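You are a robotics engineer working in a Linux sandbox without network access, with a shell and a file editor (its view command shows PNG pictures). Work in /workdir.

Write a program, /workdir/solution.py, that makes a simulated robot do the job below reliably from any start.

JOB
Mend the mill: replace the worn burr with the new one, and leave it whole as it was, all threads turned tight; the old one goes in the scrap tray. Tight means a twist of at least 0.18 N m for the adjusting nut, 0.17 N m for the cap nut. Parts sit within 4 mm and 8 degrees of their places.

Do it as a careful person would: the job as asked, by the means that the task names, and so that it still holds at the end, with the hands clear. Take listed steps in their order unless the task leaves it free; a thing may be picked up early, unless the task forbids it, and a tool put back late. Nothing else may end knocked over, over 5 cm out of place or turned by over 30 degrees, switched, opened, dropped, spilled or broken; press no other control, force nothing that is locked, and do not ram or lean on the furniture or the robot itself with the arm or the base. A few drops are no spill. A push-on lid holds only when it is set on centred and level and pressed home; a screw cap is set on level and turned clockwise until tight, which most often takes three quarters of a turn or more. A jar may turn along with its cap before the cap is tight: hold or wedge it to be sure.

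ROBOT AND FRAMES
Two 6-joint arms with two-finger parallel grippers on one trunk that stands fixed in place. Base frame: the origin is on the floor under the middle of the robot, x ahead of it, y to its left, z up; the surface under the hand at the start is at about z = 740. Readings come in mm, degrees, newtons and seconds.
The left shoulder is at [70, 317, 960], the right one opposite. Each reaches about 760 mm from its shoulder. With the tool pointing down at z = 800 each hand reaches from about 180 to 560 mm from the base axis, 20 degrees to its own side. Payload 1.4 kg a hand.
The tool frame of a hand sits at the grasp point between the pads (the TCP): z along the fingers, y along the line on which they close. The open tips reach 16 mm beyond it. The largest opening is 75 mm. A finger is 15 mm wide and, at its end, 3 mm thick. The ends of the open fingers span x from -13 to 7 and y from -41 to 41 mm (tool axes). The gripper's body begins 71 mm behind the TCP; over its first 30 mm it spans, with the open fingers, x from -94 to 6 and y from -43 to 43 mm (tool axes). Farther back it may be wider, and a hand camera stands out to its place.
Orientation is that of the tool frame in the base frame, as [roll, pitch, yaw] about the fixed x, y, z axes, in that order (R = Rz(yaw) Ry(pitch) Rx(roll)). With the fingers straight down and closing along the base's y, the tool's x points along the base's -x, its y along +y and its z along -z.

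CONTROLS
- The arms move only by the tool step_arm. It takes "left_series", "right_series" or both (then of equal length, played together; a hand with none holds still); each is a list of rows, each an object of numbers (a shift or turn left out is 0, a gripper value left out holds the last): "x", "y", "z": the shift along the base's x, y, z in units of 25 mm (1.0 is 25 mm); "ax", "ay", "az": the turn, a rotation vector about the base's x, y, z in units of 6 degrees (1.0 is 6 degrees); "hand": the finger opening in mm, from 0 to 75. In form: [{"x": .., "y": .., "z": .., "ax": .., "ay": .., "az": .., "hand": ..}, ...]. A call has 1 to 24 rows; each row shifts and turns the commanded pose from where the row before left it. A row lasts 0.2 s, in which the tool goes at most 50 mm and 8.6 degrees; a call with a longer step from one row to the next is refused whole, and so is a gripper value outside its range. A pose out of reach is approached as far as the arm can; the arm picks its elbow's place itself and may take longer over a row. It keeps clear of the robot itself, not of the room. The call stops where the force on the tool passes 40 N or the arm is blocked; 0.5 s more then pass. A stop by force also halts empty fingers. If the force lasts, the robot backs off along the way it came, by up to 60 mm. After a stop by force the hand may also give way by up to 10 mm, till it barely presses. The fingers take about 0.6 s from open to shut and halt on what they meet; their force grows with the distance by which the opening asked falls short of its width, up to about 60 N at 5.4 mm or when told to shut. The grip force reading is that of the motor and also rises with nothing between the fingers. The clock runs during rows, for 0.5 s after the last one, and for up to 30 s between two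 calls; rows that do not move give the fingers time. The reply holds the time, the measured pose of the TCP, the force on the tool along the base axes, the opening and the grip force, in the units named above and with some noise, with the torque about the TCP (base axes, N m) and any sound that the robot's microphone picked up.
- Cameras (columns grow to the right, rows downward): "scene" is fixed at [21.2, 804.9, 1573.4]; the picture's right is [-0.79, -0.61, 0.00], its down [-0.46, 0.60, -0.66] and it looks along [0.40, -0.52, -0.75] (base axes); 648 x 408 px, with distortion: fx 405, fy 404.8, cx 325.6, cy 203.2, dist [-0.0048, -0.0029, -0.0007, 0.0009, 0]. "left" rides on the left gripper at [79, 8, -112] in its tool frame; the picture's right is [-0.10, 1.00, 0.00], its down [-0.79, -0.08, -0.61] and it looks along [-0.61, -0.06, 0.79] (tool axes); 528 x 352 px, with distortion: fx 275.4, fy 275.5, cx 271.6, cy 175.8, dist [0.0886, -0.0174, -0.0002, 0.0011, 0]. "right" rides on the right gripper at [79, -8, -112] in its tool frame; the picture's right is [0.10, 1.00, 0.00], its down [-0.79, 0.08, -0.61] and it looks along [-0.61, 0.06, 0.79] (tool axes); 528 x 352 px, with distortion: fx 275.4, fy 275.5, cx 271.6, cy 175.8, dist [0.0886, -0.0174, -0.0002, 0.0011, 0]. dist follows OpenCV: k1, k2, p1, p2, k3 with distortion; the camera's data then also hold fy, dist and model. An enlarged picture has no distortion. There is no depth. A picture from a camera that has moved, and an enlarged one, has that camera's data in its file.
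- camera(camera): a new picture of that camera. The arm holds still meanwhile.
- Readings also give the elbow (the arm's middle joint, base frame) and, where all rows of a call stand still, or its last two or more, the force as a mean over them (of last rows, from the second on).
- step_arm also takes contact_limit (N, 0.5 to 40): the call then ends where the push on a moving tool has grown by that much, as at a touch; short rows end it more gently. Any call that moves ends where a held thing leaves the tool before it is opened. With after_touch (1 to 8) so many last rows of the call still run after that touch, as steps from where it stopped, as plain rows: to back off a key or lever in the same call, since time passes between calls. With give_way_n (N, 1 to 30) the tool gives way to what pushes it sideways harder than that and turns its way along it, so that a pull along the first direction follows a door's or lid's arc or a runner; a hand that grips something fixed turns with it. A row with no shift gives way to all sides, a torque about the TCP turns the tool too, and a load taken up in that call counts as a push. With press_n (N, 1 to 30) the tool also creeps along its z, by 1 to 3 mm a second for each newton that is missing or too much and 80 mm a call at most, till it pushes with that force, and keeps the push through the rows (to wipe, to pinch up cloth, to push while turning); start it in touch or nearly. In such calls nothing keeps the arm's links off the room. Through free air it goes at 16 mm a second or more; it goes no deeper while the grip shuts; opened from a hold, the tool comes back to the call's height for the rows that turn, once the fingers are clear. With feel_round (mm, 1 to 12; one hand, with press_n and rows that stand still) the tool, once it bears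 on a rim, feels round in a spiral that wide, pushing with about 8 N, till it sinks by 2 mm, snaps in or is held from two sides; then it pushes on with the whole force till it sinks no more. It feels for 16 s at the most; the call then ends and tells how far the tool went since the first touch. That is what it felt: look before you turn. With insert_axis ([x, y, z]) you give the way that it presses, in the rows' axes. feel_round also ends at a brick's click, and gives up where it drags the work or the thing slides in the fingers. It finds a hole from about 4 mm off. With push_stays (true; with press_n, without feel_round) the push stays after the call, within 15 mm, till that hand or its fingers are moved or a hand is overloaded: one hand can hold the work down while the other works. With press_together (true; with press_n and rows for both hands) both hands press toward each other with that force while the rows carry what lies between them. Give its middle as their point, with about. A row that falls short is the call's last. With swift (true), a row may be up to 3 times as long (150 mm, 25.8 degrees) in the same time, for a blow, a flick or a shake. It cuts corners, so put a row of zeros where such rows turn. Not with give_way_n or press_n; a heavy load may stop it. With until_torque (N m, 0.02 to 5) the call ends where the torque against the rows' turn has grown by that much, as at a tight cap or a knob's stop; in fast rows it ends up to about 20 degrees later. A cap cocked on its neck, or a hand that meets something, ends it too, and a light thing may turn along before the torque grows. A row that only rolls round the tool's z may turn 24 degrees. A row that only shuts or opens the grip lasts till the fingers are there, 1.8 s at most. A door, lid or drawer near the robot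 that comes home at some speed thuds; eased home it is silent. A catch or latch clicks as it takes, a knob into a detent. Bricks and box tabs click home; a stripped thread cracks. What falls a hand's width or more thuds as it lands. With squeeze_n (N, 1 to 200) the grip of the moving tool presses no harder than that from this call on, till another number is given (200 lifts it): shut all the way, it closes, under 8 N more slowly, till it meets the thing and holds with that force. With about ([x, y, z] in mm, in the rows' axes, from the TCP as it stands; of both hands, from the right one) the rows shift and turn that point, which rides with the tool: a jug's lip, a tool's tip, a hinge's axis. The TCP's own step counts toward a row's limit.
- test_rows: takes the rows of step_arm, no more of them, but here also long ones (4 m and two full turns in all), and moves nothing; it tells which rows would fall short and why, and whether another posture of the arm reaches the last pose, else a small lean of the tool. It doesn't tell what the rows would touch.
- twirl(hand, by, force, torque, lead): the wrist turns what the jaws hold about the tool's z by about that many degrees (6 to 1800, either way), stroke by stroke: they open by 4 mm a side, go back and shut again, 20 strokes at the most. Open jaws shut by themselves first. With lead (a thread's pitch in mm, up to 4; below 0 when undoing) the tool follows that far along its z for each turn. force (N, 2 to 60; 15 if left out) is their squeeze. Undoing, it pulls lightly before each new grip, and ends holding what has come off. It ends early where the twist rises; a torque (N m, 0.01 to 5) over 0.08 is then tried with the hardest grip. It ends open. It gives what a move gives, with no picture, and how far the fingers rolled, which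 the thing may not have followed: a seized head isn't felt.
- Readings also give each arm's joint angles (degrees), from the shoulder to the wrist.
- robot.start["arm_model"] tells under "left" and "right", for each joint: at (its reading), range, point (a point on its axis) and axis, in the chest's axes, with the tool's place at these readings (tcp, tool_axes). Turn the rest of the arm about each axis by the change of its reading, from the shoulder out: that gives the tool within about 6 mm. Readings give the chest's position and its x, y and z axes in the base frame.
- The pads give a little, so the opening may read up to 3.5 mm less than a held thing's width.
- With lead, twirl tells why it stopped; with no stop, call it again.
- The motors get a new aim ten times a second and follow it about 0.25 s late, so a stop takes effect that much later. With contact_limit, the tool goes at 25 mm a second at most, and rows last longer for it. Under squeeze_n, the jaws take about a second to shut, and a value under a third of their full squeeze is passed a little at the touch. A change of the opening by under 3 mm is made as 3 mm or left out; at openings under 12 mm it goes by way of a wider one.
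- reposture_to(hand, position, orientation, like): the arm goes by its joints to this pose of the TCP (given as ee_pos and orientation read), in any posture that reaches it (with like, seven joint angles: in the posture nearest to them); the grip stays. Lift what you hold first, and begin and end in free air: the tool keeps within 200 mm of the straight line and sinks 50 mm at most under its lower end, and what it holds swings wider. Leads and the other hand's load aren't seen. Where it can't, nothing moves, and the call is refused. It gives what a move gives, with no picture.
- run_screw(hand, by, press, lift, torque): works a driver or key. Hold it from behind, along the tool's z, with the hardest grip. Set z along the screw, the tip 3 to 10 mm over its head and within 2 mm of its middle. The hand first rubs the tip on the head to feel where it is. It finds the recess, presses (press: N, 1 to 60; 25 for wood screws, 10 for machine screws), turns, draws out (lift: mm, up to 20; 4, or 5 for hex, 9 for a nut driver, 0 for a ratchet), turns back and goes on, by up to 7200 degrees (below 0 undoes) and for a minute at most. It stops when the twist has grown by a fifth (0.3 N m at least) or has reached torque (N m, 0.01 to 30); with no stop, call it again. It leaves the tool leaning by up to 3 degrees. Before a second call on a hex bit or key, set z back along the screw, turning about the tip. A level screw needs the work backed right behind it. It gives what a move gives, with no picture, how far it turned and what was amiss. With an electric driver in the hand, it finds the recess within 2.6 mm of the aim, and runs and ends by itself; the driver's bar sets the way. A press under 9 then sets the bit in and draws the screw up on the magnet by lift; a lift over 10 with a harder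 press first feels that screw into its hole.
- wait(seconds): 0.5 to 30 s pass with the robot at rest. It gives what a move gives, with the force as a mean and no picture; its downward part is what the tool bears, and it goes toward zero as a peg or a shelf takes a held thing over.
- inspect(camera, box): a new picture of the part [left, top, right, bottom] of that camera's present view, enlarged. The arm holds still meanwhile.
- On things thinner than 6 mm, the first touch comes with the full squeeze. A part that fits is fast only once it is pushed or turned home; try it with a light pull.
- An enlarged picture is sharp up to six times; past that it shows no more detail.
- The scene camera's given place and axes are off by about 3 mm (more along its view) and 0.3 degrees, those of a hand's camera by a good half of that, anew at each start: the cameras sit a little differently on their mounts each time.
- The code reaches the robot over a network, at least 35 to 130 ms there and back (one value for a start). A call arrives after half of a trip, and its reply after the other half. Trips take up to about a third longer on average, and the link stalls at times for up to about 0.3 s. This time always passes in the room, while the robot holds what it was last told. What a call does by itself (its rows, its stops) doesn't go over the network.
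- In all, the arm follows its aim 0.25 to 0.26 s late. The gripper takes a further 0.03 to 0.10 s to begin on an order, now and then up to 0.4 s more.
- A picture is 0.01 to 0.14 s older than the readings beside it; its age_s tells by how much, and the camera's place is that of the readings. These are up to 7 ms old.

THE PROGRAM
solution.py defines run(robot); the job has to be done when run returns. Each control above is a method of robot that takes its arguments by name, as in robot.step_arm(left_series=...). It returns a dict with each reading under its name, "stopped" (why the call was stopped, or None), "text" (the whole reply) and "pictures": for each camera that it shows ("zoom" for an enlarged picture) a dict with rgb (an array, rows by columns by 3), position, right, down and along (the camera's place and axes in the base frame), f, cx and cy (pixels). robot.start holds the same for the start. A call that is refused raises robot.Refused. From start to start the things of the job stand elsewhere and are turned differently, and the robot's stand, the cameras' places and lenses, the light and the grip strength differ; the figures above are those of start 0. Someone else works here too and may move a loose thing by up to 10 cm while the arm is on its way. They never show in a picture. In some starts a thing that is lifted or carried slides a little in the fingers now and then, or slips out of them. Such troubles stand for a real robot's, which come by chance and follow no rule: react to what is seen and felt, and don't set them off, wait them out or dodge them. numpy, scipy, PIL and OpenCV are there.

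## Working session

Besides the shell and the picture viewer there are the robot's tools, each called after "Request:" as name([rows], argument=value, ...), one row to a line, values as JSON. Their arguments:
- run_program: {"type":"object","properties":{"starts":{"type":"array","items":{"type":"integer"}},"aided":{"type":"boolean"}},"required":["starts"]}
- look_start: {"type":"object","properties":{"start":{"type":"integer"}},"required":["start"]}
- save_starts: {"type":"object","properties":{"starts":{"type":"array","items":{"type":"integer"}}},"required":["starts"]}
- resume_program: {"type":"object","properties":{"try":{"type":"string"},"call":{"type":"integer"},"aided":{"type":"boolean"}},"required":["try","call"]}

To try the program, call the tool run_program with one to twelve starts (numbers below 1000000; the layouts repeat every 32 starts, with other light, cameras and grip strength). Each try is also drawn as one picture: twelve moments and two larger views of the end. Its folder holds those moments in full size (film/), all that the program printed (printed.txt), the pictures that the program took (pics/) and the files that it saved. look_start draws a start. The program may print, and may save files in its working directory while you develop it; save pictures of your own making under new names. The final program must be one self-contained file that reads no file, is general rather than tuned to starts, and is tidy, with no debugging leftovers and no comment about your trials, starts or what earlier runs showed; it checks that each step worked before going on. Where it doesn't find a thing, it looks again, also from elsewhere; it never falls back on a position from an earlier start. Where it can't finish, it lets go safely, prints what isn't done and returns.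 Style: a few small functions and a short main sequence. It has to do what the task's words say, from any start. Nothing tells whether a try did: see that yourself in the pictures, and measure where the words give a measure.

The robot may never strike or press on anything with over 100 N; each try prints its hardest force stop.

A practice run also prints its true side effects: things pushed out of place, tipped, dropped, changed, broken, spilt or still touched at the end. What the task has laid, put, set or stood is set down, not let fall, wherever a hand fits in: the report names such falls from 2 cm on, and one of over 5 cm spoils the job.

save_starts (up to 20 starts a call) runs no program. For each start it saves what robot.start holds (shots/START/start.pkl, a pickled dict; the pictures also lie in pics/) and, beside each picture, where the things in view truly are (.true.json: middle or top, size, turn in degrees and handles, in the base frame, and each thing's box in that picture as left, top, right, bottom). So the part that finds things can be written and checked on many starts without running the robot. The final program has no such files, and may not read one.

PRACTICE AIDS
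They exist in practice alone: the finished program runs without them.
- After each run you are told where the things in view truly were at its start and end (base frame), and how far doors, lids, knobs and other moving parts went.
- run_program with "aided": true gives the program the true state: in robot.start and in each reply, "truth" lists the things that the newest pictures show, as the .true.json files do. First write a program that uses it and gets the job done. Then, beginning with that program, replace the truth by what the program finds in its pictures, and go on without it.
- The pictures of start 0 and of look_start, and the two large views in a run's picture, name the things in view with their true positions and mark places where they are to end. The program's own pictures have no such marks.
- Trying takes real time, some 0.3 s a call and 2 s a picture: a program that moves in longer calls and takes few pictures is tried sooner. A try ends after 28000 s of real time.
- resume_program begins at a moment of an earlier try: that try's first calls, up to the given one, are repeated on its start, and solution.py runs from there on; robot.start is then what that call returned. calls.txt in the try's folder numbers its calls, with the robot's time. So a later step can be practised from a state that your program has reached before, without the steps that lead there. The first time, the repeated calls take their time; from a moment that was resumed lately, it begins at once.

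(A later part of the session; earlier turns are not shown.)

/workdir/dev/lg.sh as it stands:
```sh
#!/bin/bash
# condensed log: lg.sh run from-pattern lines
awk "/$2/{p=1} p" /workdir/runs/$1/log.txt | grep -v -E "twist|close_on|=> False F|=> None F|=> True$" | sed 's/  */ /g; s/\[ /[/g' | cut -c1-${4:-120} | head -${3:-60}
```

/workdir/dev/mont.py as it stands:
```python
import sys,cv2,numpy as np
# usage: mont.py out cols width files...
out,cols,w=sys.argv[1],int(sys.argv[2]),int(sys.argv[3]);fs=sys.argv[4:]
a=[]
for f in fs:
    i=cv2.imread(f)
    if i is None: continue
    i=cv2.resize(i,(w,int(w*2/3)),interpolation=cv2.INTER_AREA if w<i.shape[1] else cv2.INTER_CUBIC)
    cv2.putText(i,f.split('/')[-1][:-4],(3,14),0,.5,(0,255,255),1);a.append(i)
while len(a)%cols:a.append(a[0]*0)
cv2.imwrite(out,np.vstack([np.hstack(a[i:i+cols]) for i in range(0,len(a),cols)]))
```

Request:
run_program(starts=[0,3,11,12,17,27,22,16], aided=true)

```text
start 0: the program ran to its end; ended at 1545 s after 1249 calls; force stops 0; side effects: none; picture: runs/031_start0/film.png
truly, at the start (base frame, mm): coffee mill middle [532.0, 335.0, 822.0], turned -116.0 degrees; grounds drawer middle [518.0, 341.0, 772.0], turned -116.0 degrees; burr middle [497.0, 75.0, 753.0], turned -159.0 degrees; copper hopper cover middle [532.0, 335.0, 865.0], turned -116.0 degrees; crank handle middle [513.0, 294.0, 901.0], turned -116.0 degrees; cap nut middle [532.0, 335.0, 903.0], turned -116.0 degrees; scrap top [540.0, -60.0, 744.0], turned -90.0 degrees; scrap tray middle [540.0, -60.0, 751.0], turned -90.0 degrees
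truly, at the end (base frame, mm): coffee mill middle [532.0, 335.0, 822.0], turned -116.0 degrees; grounds drawer middle [518.0, 341.0, 772.0], turned -116.0 degrees; burr middle [497.0, 75.0, 753.0], turned -159.0 degrees; copper hopper cover middle [351.0, 504.0, 755.0], turned -90.0 degrees; crank handle middle [379.0, 227.0, 760.0], turned -165.0 degrees; adjusting nut middle [326.0, 86.0, 756.0], turned -104.0 degrees; cap nut middle [407.0, 415.0, 750.0], turned -25.0 degrees; worn burr middle [394.0, 349.0, 753.0], turned -127.0 degrees; scrap top [540.0, -60.0, 744.0], turned -90.0 degrees
Another go: stopped in row 3 (left hand): the held thing left the tool; the commanded pose is now the measured one.
Another go: the scrap tray is not where it was.
Another go: the worn burr is not where it should be.
Another go: the scrap tray is not where it was.
Another go: the scrap tray is not where it was.
Another go: the scrap tray is not where it was.
Another go: the scrap tray is not where it was.
Another go: the scrap tray is not where it was.
Another go: the scrap tray is not where it was.
Another go: the scrap tray is not where it was.
Another go: the scrap tray is not where it was.
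Another go: the scrap tray is not where it was.
Not done: the worn burr could not be moved. Not on the mill: new burr, cap nut, crank, cover, adjusting nut, spacer.

start 3: the program ran to its end; ended at 2432 s after 1757 calls; force stops 0; side effects: none; picture: runs/031_start3/film.png
truly, at the start (base frame, mm): coffee mill middle [463.0, 99.0, 822.0], turned -86.0 degrees; grounds drawer middle [447.0, 98.0, 772.0], turned -86.0 degrees; burr middle [651.0, 38.0, 753.0], turned 40.0 degrees; copper hopper cover middle [463.0, 99.0, 865.0], turned -86.0 degrees; crank handle middle [465.0, 55.0, 901.0], turned -86.0 degrees; cap nut middle [463.0, 99.0, 903.0], turned -86.0 degrees; scrap top [590.0, -110.0, 744.0], turned -90.0 degrees; scrap tray middle [590.0, -110.0, 751.0], turned -90.0 degrees; leaflet middle [837.0, 285.0, 873.0], turned -88.0 degrees
truly, at the end (base frame, mm): coffee mill middle [463.0, 99.0, 822.0], turned -86.0 degrees; grounds drawer middle [447.0, 98.0, 772.0], turned -86.0 degrees; copper hopper cover middle [463.0, 98.0, 865.0], turned -87.0 degrees; crank handle middle [450.0, 56.0, 901.0], turned -107.0 degrees; cap nut middle [463.0, 99.0, 903.0], turned 177.0 degrees; worn burr middle [565.0, -97.0, 757.0], turned -123.0 degrees
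Another go: stopped in row 1 (left hand): the held thing left the tool; the commanded pose is now the measured one.
Another go: the crank is not where it should be.
Another go: stopped in row 1 (left hand): the held thing left the tool; the commanded pose is now the measured one.
Another go: stopped in row 1 (left hand): the held thing left the tool; the commanded pose is now the measured one.
Another go: the cap nut is not where it should be.

start 11: the program ran to its end; ended at 1731 s after 1238 calls; force stops 0; side effects: none; picture: runs/031_start11/film.png
truly, at the start (base frame, mm): coffee mill middle [410.0, 240.0, 822.0], turned -81.0 degrees; grounds drawer middle [395.0, 237.0, 772.0], turned -81.0 degrees; burr middle [259.0, -79.0, 753.0], turned -16.0 degrees; copper hopper cover middle [410.0, 240.0, 865.0], turned -81.0 degrees; crank handle middle [418.0, 196.0, 901.0], turned -81.0 degrees; cap nut middle [410.0, 240.0, 903.0], turned -81.0 degrees; scrap top [447.0, -19.0, 744.0], turned -20.0 degrees; scrap tray middle [447.0, -19.0, 751.0], turned -20.0 degrees; leaflet middle [657.0, 169.0, 873.0], turned -88.0 degrees
truly, at the end (base frame, mm): coffee mill middle [410.0, 240.0, 822.0], turned -81.0 degrees; grounds drawer middle [394.0, 238.0, 772.0], turned -81.0 degrees; copper hopper cover middle [410.0, 241.0, 865.0], turned -81.0 degrees; crank handle middle [402.0, 197.0, 901.0], turned -102.0 degrees; cap nut middle [410.0, 240.0, 903.0], turned -74.0 degrees; worn burr middle [449.0, -18.0, 757.0], turned -111.0 degrees; scrap top [447.0, -19.0, 744.0], turned -20.0 degrees

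start 12: the program ran to its end; ended at 1904 s after 1366 calls; force stops 0; side effects: none; picture: runs/031_start12/film.png
truly, at the start (base frame, mm): coffee mill middle [487.0, 140.0, 822.0], turned -169.0 degrees; grounds drawer middle [484.0, 156.0, 772.0], turned -169.0 degrees; burr middle [620.0, 86.0, 753.0], turned -86.0 degrees; copper hopper cover middle [487.0, 140.0, 865.0], turned -169.0 degrees; crank handle middle [443.0, 132.0, 901.0], turned -169.0 degrees; cap nut middle [487.0, 140.0, 903.0], turned -169.0 degrees; scrap top [590.0, -110.0, 744.0], turned -90.0 degrees; scrap tray middle [590.0, -110.0, 751.0], turned -90.0 degrees; leaflet middle [838.0, 229.0, 873.0], turned -77.0 degrees
truly, at the end (base frame, mm): coffee mill middle [487.0, 140.0, 822.0], turned -169.0 degrees; grounds drawer middle [484.0, 156.0, 772.0], turned -169.0 degrees; copper hopper cover middle [487.0, 140.0, 865.0], turned -168.0 degrees; crank handle middle [443.0, 148.0, 901.0], turned 170.0 degrees; cap nut middle [487.0, 140.0, 903.0], turned -89.0 degrees; worn burr middle [596.0, -107.0, 757.0], turned 136.0 degrees; scrap top [590.0, -110.0, 744.0], turned -90.0 degrees
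Another go: the cover cannot be aimed at the shaft.

start 17: the program ran to its end; ended at 1857 s after 1357 calls; force stops 0; side effects: none; picture: runs/031_start17/film.png
truly, at the start (base frame, mm): coffee mill middle [532.0, 166.0, 822.0], turned -106.0 degrees; grounds drawer middle [517.0, 171.0, 772.0], turned -106.0 degrees; burr middle [448.0, -80.0, 753.0], turned 49.0 degrees; copper hopper cover middle [532.0, 166.0, 865.0], turned -106.0 degrees; crank handle middle [520.0, 123.0, 901.0], turned -107.0 degrees; cap nut middle [532.0, 166.0, 903.0], turned -106.0 degrees; scrap top [614.0, -93.0, 744.0], turned 169.0 degrees; scrap tray middle [614.0, -93.0, 751.0], turned 169.0 degrees
truly, at the end (base frame, mm): coffee mill middle [532.0, 166.0, 822.0], turned -107.0 degrees; grounds drawer middle [517.0, 171.0, 772.0], turned -107.0 degrees; copper hopper cover middle [532.0, 166.0, 865.0], turned -102.0 degrees; crank handle middle [506.0, 130.0, 901.0], turned -127.0 degrees; cap nut middle [532.0, 166.0, 903.0], turned -139.0 degrees; worn burr middle [610.0, -101.0, 757.0], turned -155.0 degrees; scrap top [614.0, -93.0, 744.0], turned 169.0 degrees
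Another go: stopped in row 4 (left hand): the held thing left the tool; the commanded pose is now the measured one.

start 27: the program ran to its end; ended at 1933 s after 1403 calls; force stops 0; side effects: none; picture: runs/031_start27/film.png
truly, at the start (base frame, mm): coffee mill middle [508.0, 143.0, 822.0], turned -139.0 degrees; grounds drawer middle [497.0, 155.0, 772.0], turned -139.0 degrees; burr middle [654.0, 50.0, 753.0], turned -84.0 degrees; copper hopper cover middle [508.0, 143.0, 865.0], turned -139.0 degrees; crank handle middle [474.0, 114.0, 901.0], turned -139.0 degrees; cap nut middle [508.0, 143.0, 903.0], turned -139.0 degrees; scrap top [640.0, -160.0, 744.0], turned -90.0 degrees; scrap tray middle [640.0, -160.0, 751.0], turned -90.0 degrees
truly, at the end (base frame, mm): coffee mill middle [508.0, 143.0, 822.0], turned -139.0 degrees; grounds drawer middle [497.0, 155.0, 772.0], turned -139.0 degrees; copper hopper cover middle [508.0, 143.0, 865.0], turned -140.0 degrees; crank handle middle [470.0, 168.0, 901.0], turned 147.0 degrees; cap nut middle [508.0, 143.0, 903.0], turned -39.0 degrees; worn burr middle [631.0, -178.0, 757.0], turned 159.0 degrees; scrap top [640.0, -160.0, 744.0], turned -90.0 degrees
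Another go: the worn burr is not where it should be.

start 22: the program ran to its end; ended at 1798 s after 1298 calls; force stops 0; side effects: none; picture: runs/031_start22/film.png
truly, at the start (base frame, mm): coffee mill middle [451.0, 75.0, 822.0], turned -52.0 degrees; burr middle [594.0, -1.0, 753.0], turned -152.0 degrees; copper hopper cover middle [451.0, 75.0, 865.0], turned -52.0 degrees; crank handle middle [478.0, 39.0, 901.0], turned -53.0 degrees; cap nut middle [451.0, 75.0, 903.0], turned -52.0 degrees; scrap top [494.0, -174.0, 744.0], turned 165.0 degrees; scrap tray middle [494.0, -174.0, 751.0], turned 165.0 degrees
truly, at the end (base frame, mm): coffee mill middle [451.0, 74.0, 822.0], turned -53.0 degrees; copper hopper cover middle [450.0, 75.0, 865.0], turned -51.0 degrees; crank handle middle [465.0, 32.0, 901.0], turned -73.0 degrees; cap nut middle [451.0, 74.0, 903.0], turned 51.0 degrees; worn burr middle [499.0, -177.0, 757.0], turned -123.0 degrees

start 16: the program ran to its end; ended at 1021 s after 695 calls; force stops 0; side effects: none; picture: runs/031_start16/film.png
truly, at the start (base frame, mm): coffee mill middle [399.0, 109.0, 822.0], turned -148.0 degrees; grounds drawer middle [390.0, 123.0, 772.0], turned -148.0 degrees; burr middle [221.0, 36.0, 753.0], turned -25.0 degrees; copper hopper cover middle [399.0, 109.0, 865.0], turned -148.0 degrees; crank handle middle [361.0, 86.0, 901.0], turned -148.0 degrees; cap nut middle [399.0, 109.0, 903.0], turned -148.0 degrees; scrap top [440.0, -110.0, 744.0], turned -90.0 degrees; scrap tray middle [440.0, -110.0, 751.0], turned -90.0 degrees; leaflet middle [694.0, 295.0, 873.0], turned -96.0 degrees
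truly, at the end (base frame, mm): coffee mill middle [399.0, 109.0, 822.0], turned -148.0 degrees; grounds drawer middle [391.0, 123.0, 772.0], turned -148.0 degrees; grinding ring middle [399.0, 109.0, 824.0], turned -148.0 degrees; spacer sleeve middle [377.0, 480.0, 744.0], turned -85.0 degrees; copper hopper cover middle [422.0, 368.0, 755.0], turned -108.0 degrees; crank handle middle [279.0, 50.0, 760.0], turned 104.0 degrees; adjusting nut middle [223.0, -38.0, 745.0], turned -131.0 degrees; cap nut middle [420.0, 260.0, 750.0], turned -33.0 degrees; worn burr middle [331.0, 547.0, 753.0], turned -76.0 degrees; scrap top [440.0, -110.0, 744.0], turned -90.0 degrees
Another go: the scrap tray is not where it was.
Another go: the scrap tray is not where it was.
Not done: no arm can take the fallen worn burr. Not on the mill: new burr, cap nut, crank, cover, adjusting nut, spacer, fallen worn burr.
```

```bash
cd /workdir; for s in 3 11 12 17 22 27; do echo "== $s"; grep -E "TRUTH|tighten" runs/031_start$s/log.txt | sed 's/  */ /g' | awk '{ if ($3=="TRUTH") printf "%s/%s/%s ", $5,$6,substr($9,2,3); else printf "[T] "}'; echo; done
```

```text
== 3
[T] [T] -90.0/10/899 -92.0/10/899 -93.0/10/898 -93.0/11/898 -93.0/11/898 -93.0/11/898 -93.0/11/897 -94.0/11/897 -96.0/10/897 -97.0/10/896 -98.0/10/896 -99.0/9/896 -100.0/9/896 -101.0/8/895 -103.0/7/895 -104.0/6/895 -105.0/5/895 -105.0/4/894 -105.0/3/894 -106.0/2/894 -106.0/1/893 -106.0/1/893 -107.0/0/893 [T] [T] -107.0/0/893 
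== 11
[T] [T] -87.0/10/899 -87.0/10/899 -87.0/10/898 -87.0/11/898 -87.0/11/898 -87.0/11/898 -87.0/11/897 -88.0/11/897 -90.0/11/897 -91.0/10/896 -92.0/10/896 -93.0/9/896 -94.0/9/896 -95.0/8/895 -97.0/7/895 -99.0/6/895 -99.0/5/895 -100.0/4/894 -100.0/3/894 -101.0/2/894 -101.0/1/893 -101.0/1/893 -102.0/0/893 [T] [T] -102.0/0/893 
== 12
[T] [T] -171.0/10/899 -172.0/10/899 -175.0/10/898 -176.0/11/898 -176.0/11/898 -176.0/11/898 -176.0/11/897 -177.0/11/897 -179.0/10/897 -180.0/10/896 179.0/10/896 178.0/9/896 177.0/9/896 176.0/8/895 174.0/7/895 173.0/6/895 172.0/5/895 172.0/4/894 171.0/3/894 171.0/2/894 171.0/1/893 170.0/1/893 170.0/0/893 [T] [T] 170.0/0/893 
== 17
[T] [T] -108.0/10/899 -108.0/10/899 -111.0/10/898 -113.0/11/898 -113.0/11/898 -113.0/11/898 -113.0/11/897 -114.0/11/897 -116.0/10/897 -117.0/10/896 -118.0/10/896 -120.0/9/896 -121.0/9/896 -122.0/8/895 -124.0/7/895 -125.0/6/895 -126.0/5/895 -126.0/4/894 -127.0/3/894 -127.0/2/894 -127.0/1/893 -127.0/1/893 -127.0/0/893 [T] [T] -127.0/0/893 
== 22
[T] [T] -54.0/10/899 -55.0/10/899 -58.0/10/898 -59.0/11/898 -59.0/11/898 -59.0/11/898 -59.0/11/897 -60.0/11/897 -62.0/11/897 -63.0/10/896 -64.0/10/896 -65.0/9/896 -66.0/9/896 -67.0/8/895 -69.0/7/895 -70.0/6/895 -71.0/5/895 -71.0/4/894 -72.0/3/894 -72.0/2/894 -72.0/1/893 -73.0/1/893 -73.0/0/893 [T] [T] -73.0/0/893 
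== 27
[T] [T] -141.0/10/899 -143.0/10/899 -146.0/10/898 -146.0/11/898 -146.0/11/898 -146.0/11/898 -146.0/11/897 -147.0/11/897 -148.0/11/897 -150.0/10/896 -151.0/10/896 -152.0/9/896 -152.0/9/896 -154.0/8/895 -156.0/7/895 -157.0/6/895 -157.0/5/895 -158.0/4/894 -158.0/3/894 -159.0/2/894 -159.0/1/893 148.0/1/893 148.0/0/893 [T] [T] 147.0/0/893 
```

```bash
cd /workdir; for s in 0 16; do echo == $s; dev/lg.sh 031_start$s "move worn burr" 62 130 | grep -v CHECK; done
```

```text
== 0
#584 t808 move worn burr scrap tray
#584 t808 plan worn burr scrap tray
#584 t808 => (left, [-6.4 0. 32.1]y180t30, [543.1 313.3 818. ]y-1t0, [515.4 -83.6 744. ]y-42t0, scrap tray)
#584 t808 take worn burr [543.1 313.3 818. ]y-1t0 [-6.4 0. 32.1]y180t30
#588 t813 see millC q0.83 [0.8 -0.5 0.3 -0.1 -0.1 0.1] n 192
#593 t818 see millC q0.92 [0.3 0.2 0.2 0.1 0. -0.1] n 269
#594 t818 see burr q0.76 [-0.8 -0. 0.1 -0.1 -0.4 0. ] n 152
#602 t825 draw_up worn burr
#602 t825 slide worn burr [542.3 313.3 818.1]y-1t0 6 10
#605 t829 => (14.14, 0) F [0.5 -0.6 -1. ] [0.03 -0.05 0. ] w 16.9
#605 t829 slide worn burr [542.3 313.3 818.1]y-1t0 10 93.87
#613 t839 => (95.82, 0) F [-2.5 0. -1.9] [0.02 -0.05 0.01] w 16.9
#615 t840 see burr q0.99 [-0.2 -0.1 0.4 -0. 0.1 0. ] n 199
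#615 t840 see burr q0.99 [-0.3 -0.1 0.4 -0. 0.1 0. ] n 199
#615 t840 put_in_tray worn burr [515.4 -83.6 744. ]y-42t0
#619 t847 see burr q0.98 [1. 0.1 -0.1 -0. -0.1 0. ] n 199
#619 t847 see burr q0.98 [0.9 0.1 -0.3 -0. 11.9 0. ] n 199
#619 t847 check_tray [515.36 -83.56 744. ]
#620 t847 recover worn burr scrap tray
#620 t847 empty_hand worn burr
#626 t859 slide worn burr [408. 340. 740.]y3t0 -5 -30
#632 t864 => (-0.57, 10.91) F [-2.5 0.9 9.4] [-0.05 0.05 -0.07] w 16.9
#633 t865 let_go worn burr {}
#635 t868 search worn burr
#639 t871 see millC q0.85 [-0.4 0. -0.7 0.2 0.1 0.2] n 426
#644 t874 see millC q0.75 [1.8 -0.9 -2.2 0.6 -0.2 -0.6] n 209
#646 t874 see burr q0.93 [3.8 2.2 0.7 0.2 -0.1 0. ] n 140
#646 t874 see burr1 q0.46 [7.9 0.1 -16.6 -0. 0.3 2.5] n 173
#646 t874 see burr2 q0.47 [1.5 -0.1 -2.8 0.1 -0.4 0.1] n 123
#646 t874 search scrap tray
#650 t881 see millC q0.74 [2. -0.9 -1.7 0.5 -0.2 -0.7] n 212
#652 t881 see tray q0.33 [0.5 0. 0. -0. -0. -0. ] n 79
#656 t887 see millC q0.00 [0. 0. 0. 0. 0. 0.] n 0
#658 t887 see tray q0.89 [0.1 0.1 0.1 0.1 0.1 -0.1] n 222
#662 t892 see millC q0.90 [0.9 0.2 0.6 0.3 -0.2 0.7] n 415
#662 t892 plan worn burr scrap tray
#662 t892 => (left, [-7.3 0. 31.5]y180t35, [412.2 342.2 740. ]y4t0, [517.6 -86.7 744. ]y-42t0, scrap tray)
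#662 t892 take worn burr [412.2 342.2 740. ]y4t0 [-7.3 0. 31.5]y180t35
#666 t899 see burr q0.17 [-4. -14.8 16.5 -0.1 -0.1 -0. ] n 183
#666 t899 recover worn burr scrap tray
#666 t899 empty_hand worn burr
#669 t904 search worn burr
#673 t907 see millC q0.87 [0.8 -0. -0.1 0.3 -0.1 0.2] n 415
#678 t911 see millC q0.74 [1.4 -1.5 -2. 0.5 -0.1 -0.6] n 207
#680 t911 see burr q0.97 [3.2 0.1 0.7 0.2 -0.2 -0. ] n 151
#680 t911 see burr1 q0.35 [-10.4 1.9 -3. -0. 0.2 1.2] n 182
#680 t911 see burr2 q0.60 [0.8 0.3 -2.3 0.3 -0.5 0.1] n 124
#680 t911 search scrap tray
#684 t918 see millC q0.81 [-0.3 -0.7 -1.7 -0.1 -0.4 -1. ] n 211
#686 t918 see tray q0.23 [10.8 -31.5 1.5 0. -0. -16.8] n 93
#690 t924 see millC q0.00 [0. 0. 0. 0. 0. 0.] n 0
#692 t924 see tray q0.91 [1.5 -2.6 -6.4 1. 0.9 0.5] n 222
#696 t929 see millC q0.92 [1.6 0.4 0.6 0.3 -0.2 0.7] n 414
#696 t929 plan worn burr scrap tray
#696 t929 => (left, [-7.3 0. 31.5]y180t35, [335.5 384.1 740. ]y23t0, [518.4 -86.3 744. ]y-42t0, scrap tray)
#696 t929 take worn burr [335.5 384.1 740. ]y23t0 [-7.3 0. 31.5]y180t35
#700 t936 see burr q0.96 [-0.6 0.7 0.3 0.4 -0. 0. ] n 171
#708 t942 see burr q0.96 [-0.4 -1. 0.5 0.1 -0. 0. ] n 240
#715 t949 draw_up worn burr
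== 16
#546 t838 move worn burr scrap tray
#546 t838 plan worn burr scrap tray
#546 t838 => (left, [-5.5 0. 32.7]y180t25, [406.7 112.2 818. ]y-28t0, [454.2 -110.5 744. ]y-46t0, scrap tray)
#546 t838 take worn burr [406.7 112.2 818. ]y-28t0 [-5.5 0. 32.7]y180t25
#550 t844 see millC q0.86 [-0.3 -0.9 -0.1 -0.1 -0. -0.1] n 206
#557 t852 see millC q0.93 [0.3 0.3 0.2 0. 0. 0.1] n 257
#558 t852 see burr q0.80 [-0.1 0. 0.1 0.1 -0.2 -0. ] n 152
#561 t856 draw_up worn burr
#561 t856 slide worn burr [406.4 112.5 819. ]y-28t0 6 10
#563 t858 => (10.65, 0) F [-0.7 0.2 -1.8] [0.02 -0.07 0.05] w 17.0
#563 t858 slide worn burr [406.4 112.5 819. ]y-28t0 10 93.01
#572 t871 => (98.38, 0) F [0.7 -0.6 -1.3] [-0.01 -0.04 0.03] w 17.0
#574 t872 see burr q0.98 [0.4 0.2 0.3 -0. 0.2 0. ] n 183
#574 t872 see burr q0.98 [0.4 0.2 0.3 -0. 0.2 0. ] n 183
#574 t872 put_in_tray worn burr [454.2 -110.5 744. ]y-46t0
#578 t878 see burr q0.96 [0. 0. -0. 0. 0. -0.] n 182
#578 t878 see burr q0.96 [1.7 -0.2 1.1 -0. 11.8 0. ] n 182
#578 t878 check_tray [454.2 -110.47 744. ]
#579 t878 recover worn burr scrap tray
#579 t878 empty_hand worn burr
#585 t892 slide worn burr [328. 548. 740.]y44t0 -5 -30
#592 t899 => (-0.98, 13.94) F [-2.1 -2.4 9.1] [0.01 -0.04 0.04] w 17.0
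#593 t900 let_go worn burr {}
#595 t903 search worn burr
#599 t907 see millC q0.00 [0. 0. 0. 0. 0. 0.] n 0
#601 t907 see burr q0.19 [0.2 0.1 -0.2 -0.1 -0. 0. ] n 104
#601 t907 see burr1 q0.62 [0. 0.1 -0.1 -0. -0.6 -0.1] n 121
#601 t907 see burr2 q0.25 [-3.5 2.5 1.7 -0.1 0.1 -0. ] n 118
#602 t907 see burr q0.24 [1. 6.3 4.5 -0.1 -0.2 -0.1] n 107
#602 t907 see burr1 q0.52 [9. 8.9 8.7 -0. 0.2 3.7] n 108
#602 t907 see burr2 q0.37 [-17. -9.6 10.7 0.2 0.2 0.4] n 99
#606 t916 see millC q0.00 [0. 0. 0. 0. 0. 0.] n 0
#608 t916 see burr q0.95 [0. 0.1 -0.2 0.1 0.1 0. ] n 139
#608 t916 see burr1 q0.45 [-1.1 2.2 -12. -0. 0.2 5.3] n 172
#608 t916 see burr2 q0.48 [1.8 1.5 -4.5 0.2 -0.2 0. ] n 122
#608 t916 search scrap tray
#612 t924 see millC q0.00 [0. 0. 0. 0. 0. 0.] n 0
#617 t929 see millC q0.00 [0. 0. 0. 0. 0. 0.] n 0
#619 t929 see tray q0.99 [19.9 -14.5 0.3 0.5 0.1 -5.4] n 228
#623 t936 see millC q0.89 [0.8 0.8 -0.1 0.4 0. 0.6] n 414
#623 t936 plan worn burr scrap tray
#623 t936 => (left, [-5.5 0. 32.7]y180t25, [326.8 549.5 740. ]y44t0, [452.5 -110.8 744. ]y-47t0, scrap tray)
#623 t936 take worn burr [326.8 549.5 740. ]y44t0 [-5.5 0. 32.7]y180t25
#627 t943 see burr q0.89 [1.2 -2. -0.1 0.4 -0. 0. ] n 167
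#630 t946 see burr q0.88 [-0. 0. 0. 0.1 -0. 0. ] n 236
#637 t953 draw_up worn burr
#639 t955 see burr q0.87 [-0. 0.9 0.2 -0.1 -0.2 0. ] n 189
#639 t955 see burr q0.88 [-0. 0.9 0.2 -0.1 -0.2 0. ] n 188
#639 t955 put_in_tray worn burr [452.5 -110.8 744. ]y-47t0
#643 t964 see burr q0.97 [-0. -0. 0. 0. 0. -0.] n 188
#643 t964 see burr q0.97 [0.2 0.6 0.1 -0.1 0.1 -0. ] n 188
#643 t964 check_tray [452.49 -110.85 744. ]
#644 t964 recover worn burr scrap tray
#644 t964 empty_hand worn burr
#650 t977 slide worn burr [328. 548. 740.]y44t0 -5 -30
#657 t985 => (-1.32, 15.16) F [-3.7 -4.3 14.1] [-0.09 0.1 0.02] w 17.0
#658 t986 let_go worn burr {}
#660 t989 search worn burr
#664 t993 see millC q0.00 [0. 0. 0. 0. 0. 0.] n 0
```

```bash
cd /workdir; ls runs/031_start0/pics | grep -v json | sed -n '1,400p' | tr '\n' ' ' | cut -c1-200; echo; grep -n "check_tray" runs/031_start0/log.txt | head -3;  grep -n -B14 -A6 "TRUTH crank 148" runs/031_start27/log.txt | sed 's/  */ /g' | cut -c1-130 | head -34; grep -A2 "plan cap nut mill" runs/031_start27/log.txt
```

```text
000_left.png 000_right.png 000_scene.png 010_left.png 011_zoom.png 012_zoom.png 017_zoom.png 021_zoom.png 022_left.png 023_zoom.png 024_zoom.png 027_zoom.png 028_left.png 031_zoom.png 032_left.png 034

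395:#619 t847    check_tray [515.36 -83.56 744.  ]
451:#721 t958    check_tray [518.35 -86.29 744.  ]
487:#778 t1022    check_tray [492.85 -77.32 744.  ]
801-#1348 t1853 close_on cap nut 30
802-#1349 t1854 => None F [ 0. -0.6 0.6] [0.05 0.06 0. ] w 22.8
803-#1349 t1854 twist cap nut -100 0 until_torque=0.15
804-#1350 t1859 => False F [-8.6 3.2 -0.2] [ 0.07 -0.2 0.08] w 22.8
805-#1351 t1859 TRUTH crank -159.0 2 cap z [894.0, 913.0] mill -139.0
806-#1354 t1865 close_on cap nut 30
807-#1355 t1866 => None F [ 5.5 -1.7 2.2] [0.06 0.12 0.01] w 23.2
808-#1355 t1866 twist cap nut -100 0 until_torque=0.15
809-#1356 t1872 => False F [-6.3 2.2 0.1] [ 0.06 -0.05 0.11] w 23.2
810-#1357 t1872 TRUTH crank -159.0 1 cap z [893.0, 913.0] mill -139.0
811-#1363 t1880 close_on cap nut 30
812-#1364 t1881 => None F [-9.3 4.1 0.2] [-0.1 -0.21 0.06] w 23.2
813-#1364 t1881 twist cap nut -100 0 until_torque=0.15
814-#1365 t1886 => False F [-9.3 2.6 0.1] [ 0.06 -0.23 0.06] w 22.8
815:#1366 t1886 TRUTH crank 148.0 1 cap z [893.0, 913.0] mill -139.0
816-#1369 t1891 close_on cap nut 30
817-#1370 t1893 => None F [-7.4 3.9 1.2] [ 0.01 -0.05 -0.01] w 22.4
818-#1370 t1893 twist cap nut -100 0 until_torque=0.15
819- STOP stopped in row 14 (left hand): the torque grew by the amount asked; the commanded pose is now the measured one
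820-#1371 t1898 => True F [ 2.7 -0.4 1.4] [ 0.04 -0.03 -0.14] w 22.4
821:#1372 t1898 TRUTH crank 148.0 0 cap z [893.0, 912.0] mill -139.0
822-#1372 t1898 CHECKPOINT 1372 tighten cap nut
823-#1372 t1898 tighten cap nut -22.50 [-3.7 0. 19.4]y180t16 0.08
824-#1378 t1906 close_on cap nut 200
825-#1379 t1907 => None F [0.3 0. 0.2] [0.05 0.13 0.01] w 22.8
826-#1392 t1922 => True
827-#1393 t1922 TRUTH crank 147.0 0 cap z [893.0, 912.0] mill -139.0
#1162 t1580   plan cap nut mill
#1162 t1580   => (left, [-3.6  0.  19.5]y180t15, [424.5 275.4 738.7]y-9t0, [500.4 150.2 893. ]y-22t0, mill)
#1162 t1580   take cap nut [424.5 275.4 738.7]y-9t0 [-3.6  0.  19.5]y180t15
```

```bash
cd /workdir; ls runs/031_start0/pics | grep -v json | awk -F_ '$1>=619 && $1<=660' | tr '\n' ' '; awk '$1>=1356 && $1<=1366' runs/031_start27/steps.txt | sed 's/  */ /g' | cut -c1-170; ls runs/031_start27/pics | grep -v json | awk -F_ '$1>=1357 && $1<=1367' | tr '\n' ' '; grep -c test_rows runs/031_start*/calls.txt
```

```text
621_zoom.png 625_zoom.png 638_zoom.png 642_zoom.png 647_zoom.png 648_zoom.png 1356 1872 l 15 [ 4.3 4.3 -0.4 4.2 3.1 -99.9] -> [508.9 139.7 915. ] [175.9 14.4 107. ] [-6.3 2.2 0.1] [ 0.06 -0.05 0.11] 23.2
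1358 1873 l 1 [0. 0. 0. 0. 0. 0.] -> [509. 139.6 915.1] [175.8 14.5 106.8] [-1.9 0.2 0. ] [-0.02 -0.04 0.06] 35.0
1359 1876 l 15 [-4.8 -3.7 -0.2 -4.9 -2.9 99.5] -> [504.2 136.2 913.6] [ 179.6 18.9 -153. ] [-9.5 5.8 -2.9] [-0.1 0.01 -0.05] 35.0
1360 1877 l 1 [-0. -0.2 1.1 0.3 0.5 0.4] -> [502.9 136.2 915.3] [ 178.9 18.5 -152.8] [-3. 2. -0.8] [-0.03 -0.02 -0.01] 35.0
1361 1878 l 1 [ 1. -0.2 -0.3 0. -0. 0. ] -> [504.9 135.4 915.5] [ 178.9 18.5 -152.8] [-3.3 2.3 -0.8] [-0.03 -0.01 -0.04] 35.0
1362 1879 l 1 [-0.6 0.4 -0.5 0. -0. 0. ] -> [505. 135.4 915.5] [ 178.9 18.5 -152.8] [-1.5 1. -0.4] [ 0.03 -0.02 -0.02] 35.0
1363 1880 l 1 [-0.7 0.4 -0.5 0. -0. 0. ] -> [504.9 135.7 914.4] [ 178.9 18.5 -152.8] [ 1.4 -1.2 1.4] [-0.02 0.01 0. ] 35.0
1364 1881 l 1 [0. 0. 0. 0. 0. 0.] -> [504. 137.3 911.1] [ 178.7 18.2 -152.6] [-9.3 4.1 0.2] [-0.1 -0.21 0.06] 23.2
1365 1886 l 15 [ 6.5 2.7 -0.3 4.2 3.1 -99.8] -> [508.7 140.7 910.9] [176.3 14. 107.3] [-9.3 2.6 0.1] [ 0.06 -0.23 0.06] 22.8
1360_scene.png runs/031_start0/calls.txt:11
runs/031_start11/calls.txt:5
runs/031_start12/calls.txt:1
runs/031_start16/calls.txt:7
runs/031_start17/calls.txt:0
runs/031_start22/calls.txt:0
runs/031_start27/calls.txt:0
runs/031_start3/calls.txt:8
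```

```bash
cd /workdir; python3 dev/mont.py /tmp/m.png 2 600 runs/031_start0/pics/625_zoom.png runs/031_start0/pics/621_zoom.png $(ls runs/031_start16/pics/58[0-9]_zoom.png runs/031_start27/v0*burr.jpg | head -2)
```

```text
(no output)
```

View /tmp/m.png

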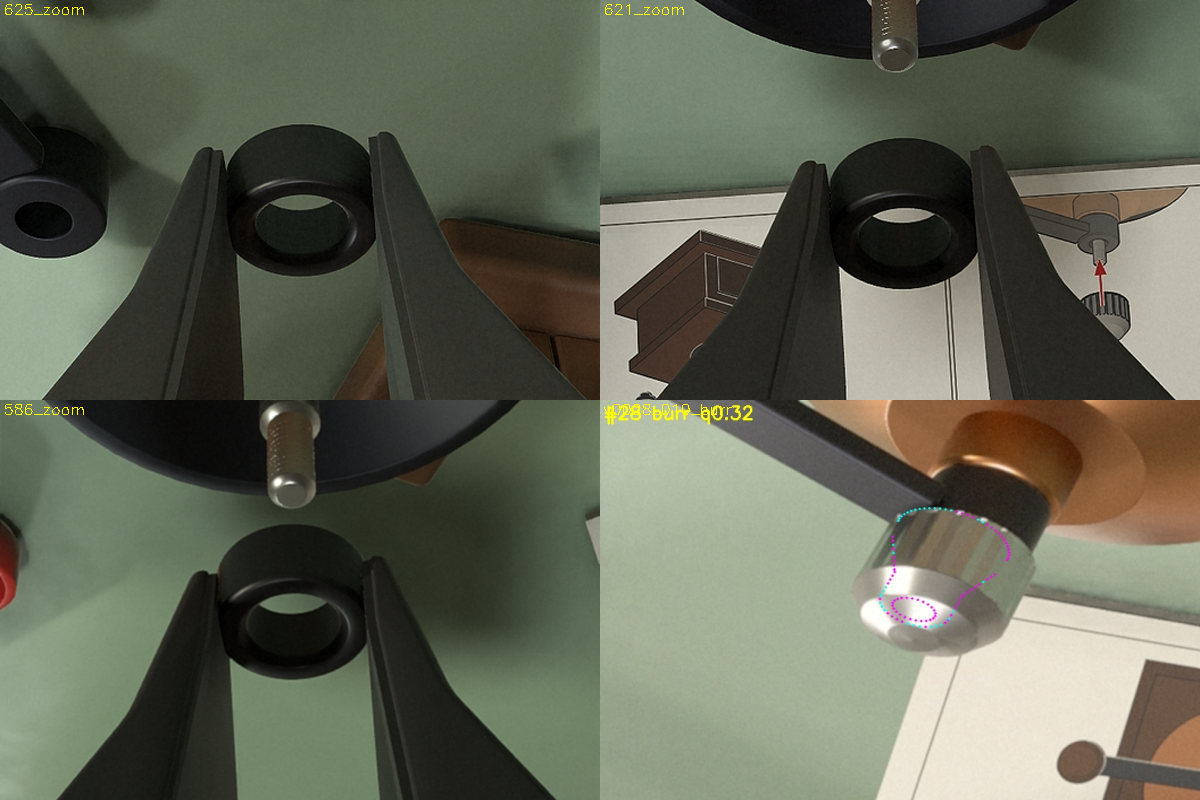

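```bash
cd /workdir; python3 dev/mont.py /tmp/m.png 3 500 $(ls runs/031_start0/v0619_*| head -1) $(ls runs/031_start0/v0721_*| head -1) $(ls runs/031_start16/v0578_* | head -1) $(ls runs/031_start0/v0658_*| head -1) $(ls runs/031_start16/v0619_* | head -1) runs/031_start0/v0666*; ls runs/031_start0/pics | grep -v json | tail -3; grep -n "check_tray" -B2 -A2 runs/031_start{3,11,12,17,22,27}/log.txt | grep -c recover
```

```text
988_zoom.png
992_zoom.png
998_zoom.png
0
```

View /tmp/m.png

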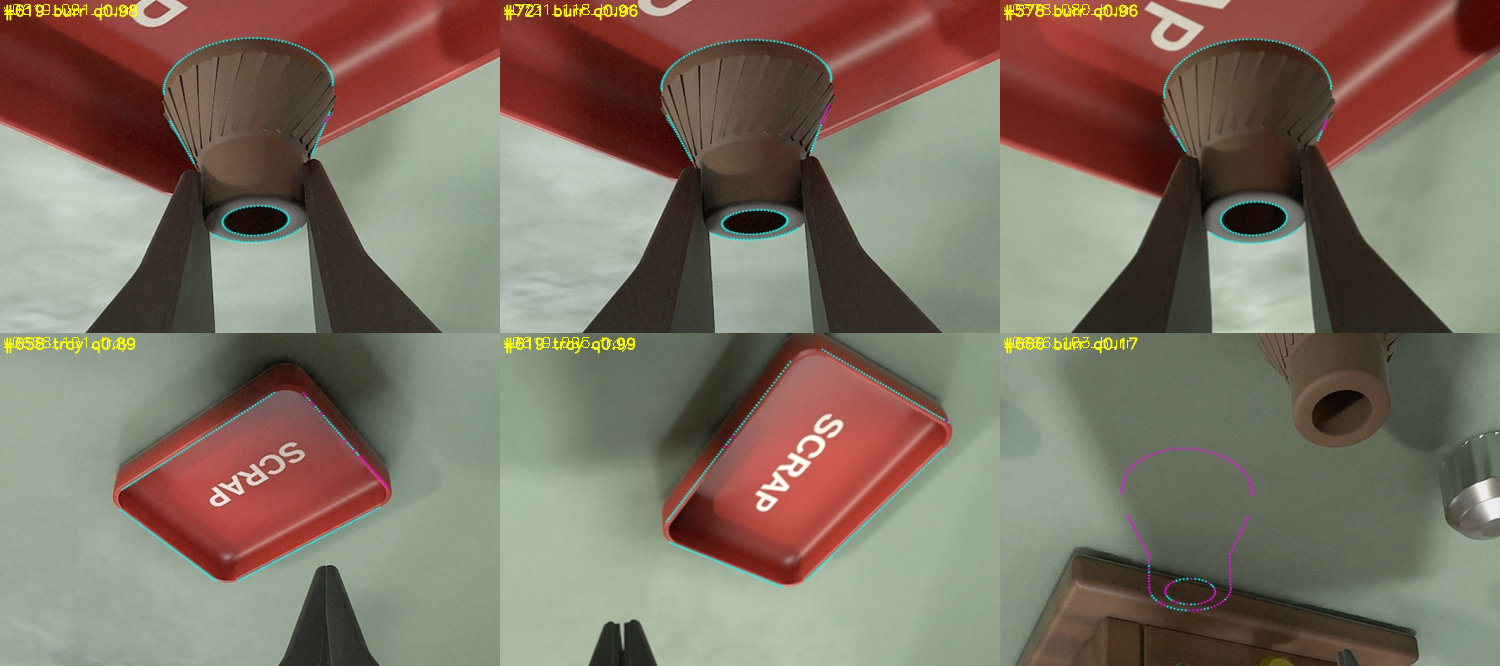

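```bash
cd /workdir; for s in 3 12 17 27; do echo == $s; grep -n -B4 -E " recover " runs/031_start$s/log.txt | grep -v CHECK | sed 's/  */ /g' | cut -c1-125; done; dev/lg.sh 031_start16 "#660" 40 | grep -E "burr1 q0.[6-9]|plan_tip|search"
```

```text
== 3
638-#1117 t1554 see crank q0.46 [ 4.9 -0.8 0.6 -3.1 -4. -0.4] n 282
639-#1117 t1554 => True
640-#1117 t1554 put_on crank [464.7 92.1 881. ]y-87t0
641- STOP stopped in row 1 (left hand): the held thing left the tool; the commanded pose is now the measured one
643:#1118 t1555 recover crank mill
--
652-#1131 t1576 plan crank mill
653-#1131 t1576 => (left, [ 3.6 -0. 18.5]y-0t15, [475.5 290.6 740. ]y-180t0, [464.7 92.1 881. ]y-124t0, mill)
654-#1131 t1576 take crank [475.5 290.6 740. ]y-180t0 [ 3.6 -0. 18.5]y-0t15
655-#1135 t1582 see crank q0.53 [-0.1 0. -0.1 0.1 -0. -0. ] n 194
657:#1135 t1582 recover crank mill
--
715-#1223 t1702 see cap q0.23 [-0.1 1.2 -3.6 0.6 0.1 0. ] n 337
716-#1223 t1702 => True
717-#1223 t1702 put_on cap nut [464.7 92.1 893. ]y-24t0
718- STOP stopped in row 1 (left hand): the held thing left the tool; the commanded pose is now the measured one
720:#1224 t1704 recover cap nut mill
--
764-#1300 t1798 see cap2 q0.67 [-0.1 2.7 -0.1 3.4 -1.9 -0. ] n 186
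765-#1300 t1798 => True
766- STOP stopped in row 1 (left hand): the held thing left the tool; the commanded pose is now the measured one
767- SOUND ['heard: thud']
769:#1302 t1802 recover cap nut mill
--
906-#1514 t2071 plan cap nut mill
907-#1514 t2071 => (left, [-3.6 0. 19.5]y180t15, [389.6 227.5 740. ]y-8t0, [464.7 92.1 893. ]y-24t0, mill)
908-#1514 t2071 take cap nut [389.6 227.5 740. ]y-8t0 [-3.6 0. 19.5]y180t15
909-#1518 t2083 see cap q0.03 [ 3.5 12.4 16.3 0. -0. -0. ] n 279
911:#1518 t2083 recover cap nut mill
== 12
620-#993 t1421 see cover q0.95 [-0.1 -0.1 -0.3 -0.1 -0. -0. ] n 330
621-#993 t1421 => True
622-#993 t1421 put_on cover [495.3 140.8 850. ]y-16t0
623-#998 t1428 see millC q0.89 [ 0. -0.6 -0.1 0. -0. 0.1] n 53
625:#998 t1428 recover cover mill
== 17
197-#316 t443 slide cover [535.6 119.4 850.1]y-21t0 6 10
198-#319 t447 => (10.70, 0) F [-2.5 0.5 -2.5] [-0.04 -0.04 0. ] w 21.2
199-#319 t447 slide cover [535.6 119.4 850.1]y-21t0 10 61.90
200- STOP stopped in row 4 (left hand): the held thing left the tool; the commanded pose is now the measured one
202:#321 t450 recover cover None
== 27
397-#635 t896 plan worn burr scrap tray
398-#635 t896 => (right, [-6.4 0. 32.1]y180t30, [458.1 2.7 742.3]y34t0, [ 610.1 -176.3 744. ]y10t0, scrap tray)
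399-#638 t904 take worn burr [458.1 2.7 742.3]y34t0 [-6.4 0. 32.1]y180t30
400-#642 t910 see burr q0.00 [ 4.2 2.3 9.1 -0. 0. -0. ] n 175
402:#642 t910 recover worn burr scrap tray
#660 t989 search worn burr
#666 t993 see burr1 q0.63 [0. -0.2 -0.3 -0. -0.6 -0.2] n 123
#667 t993 see burr1 q0.66 [-9.7 20.2 4. -0. -0.8 -5.8] n 95
#667 t993 search scrap tray
#682 t1012 plan_tipping fallen worn burr
```

```bash
cd /workdir; dev/lg.sh 031_start3 "#1095" 150 125 | grep -v -E "CHECK|slide|=> \(|q0.[0-3]" | awk 'NR<=100' | grep -v -E "millC q0.[6-9]" | head -75;  python3 dev/mont.py /tmp/m.png 4 400 runs/031_start3/v1117* runs/031_start3/v1135* runs/031_start3/v1223* runs/031_start3/v1300* runs/031_start12/v0998* runs/031_start27/v0642* runs/031_start16/v066[67]*burr1*
```

```text
(no output)
```

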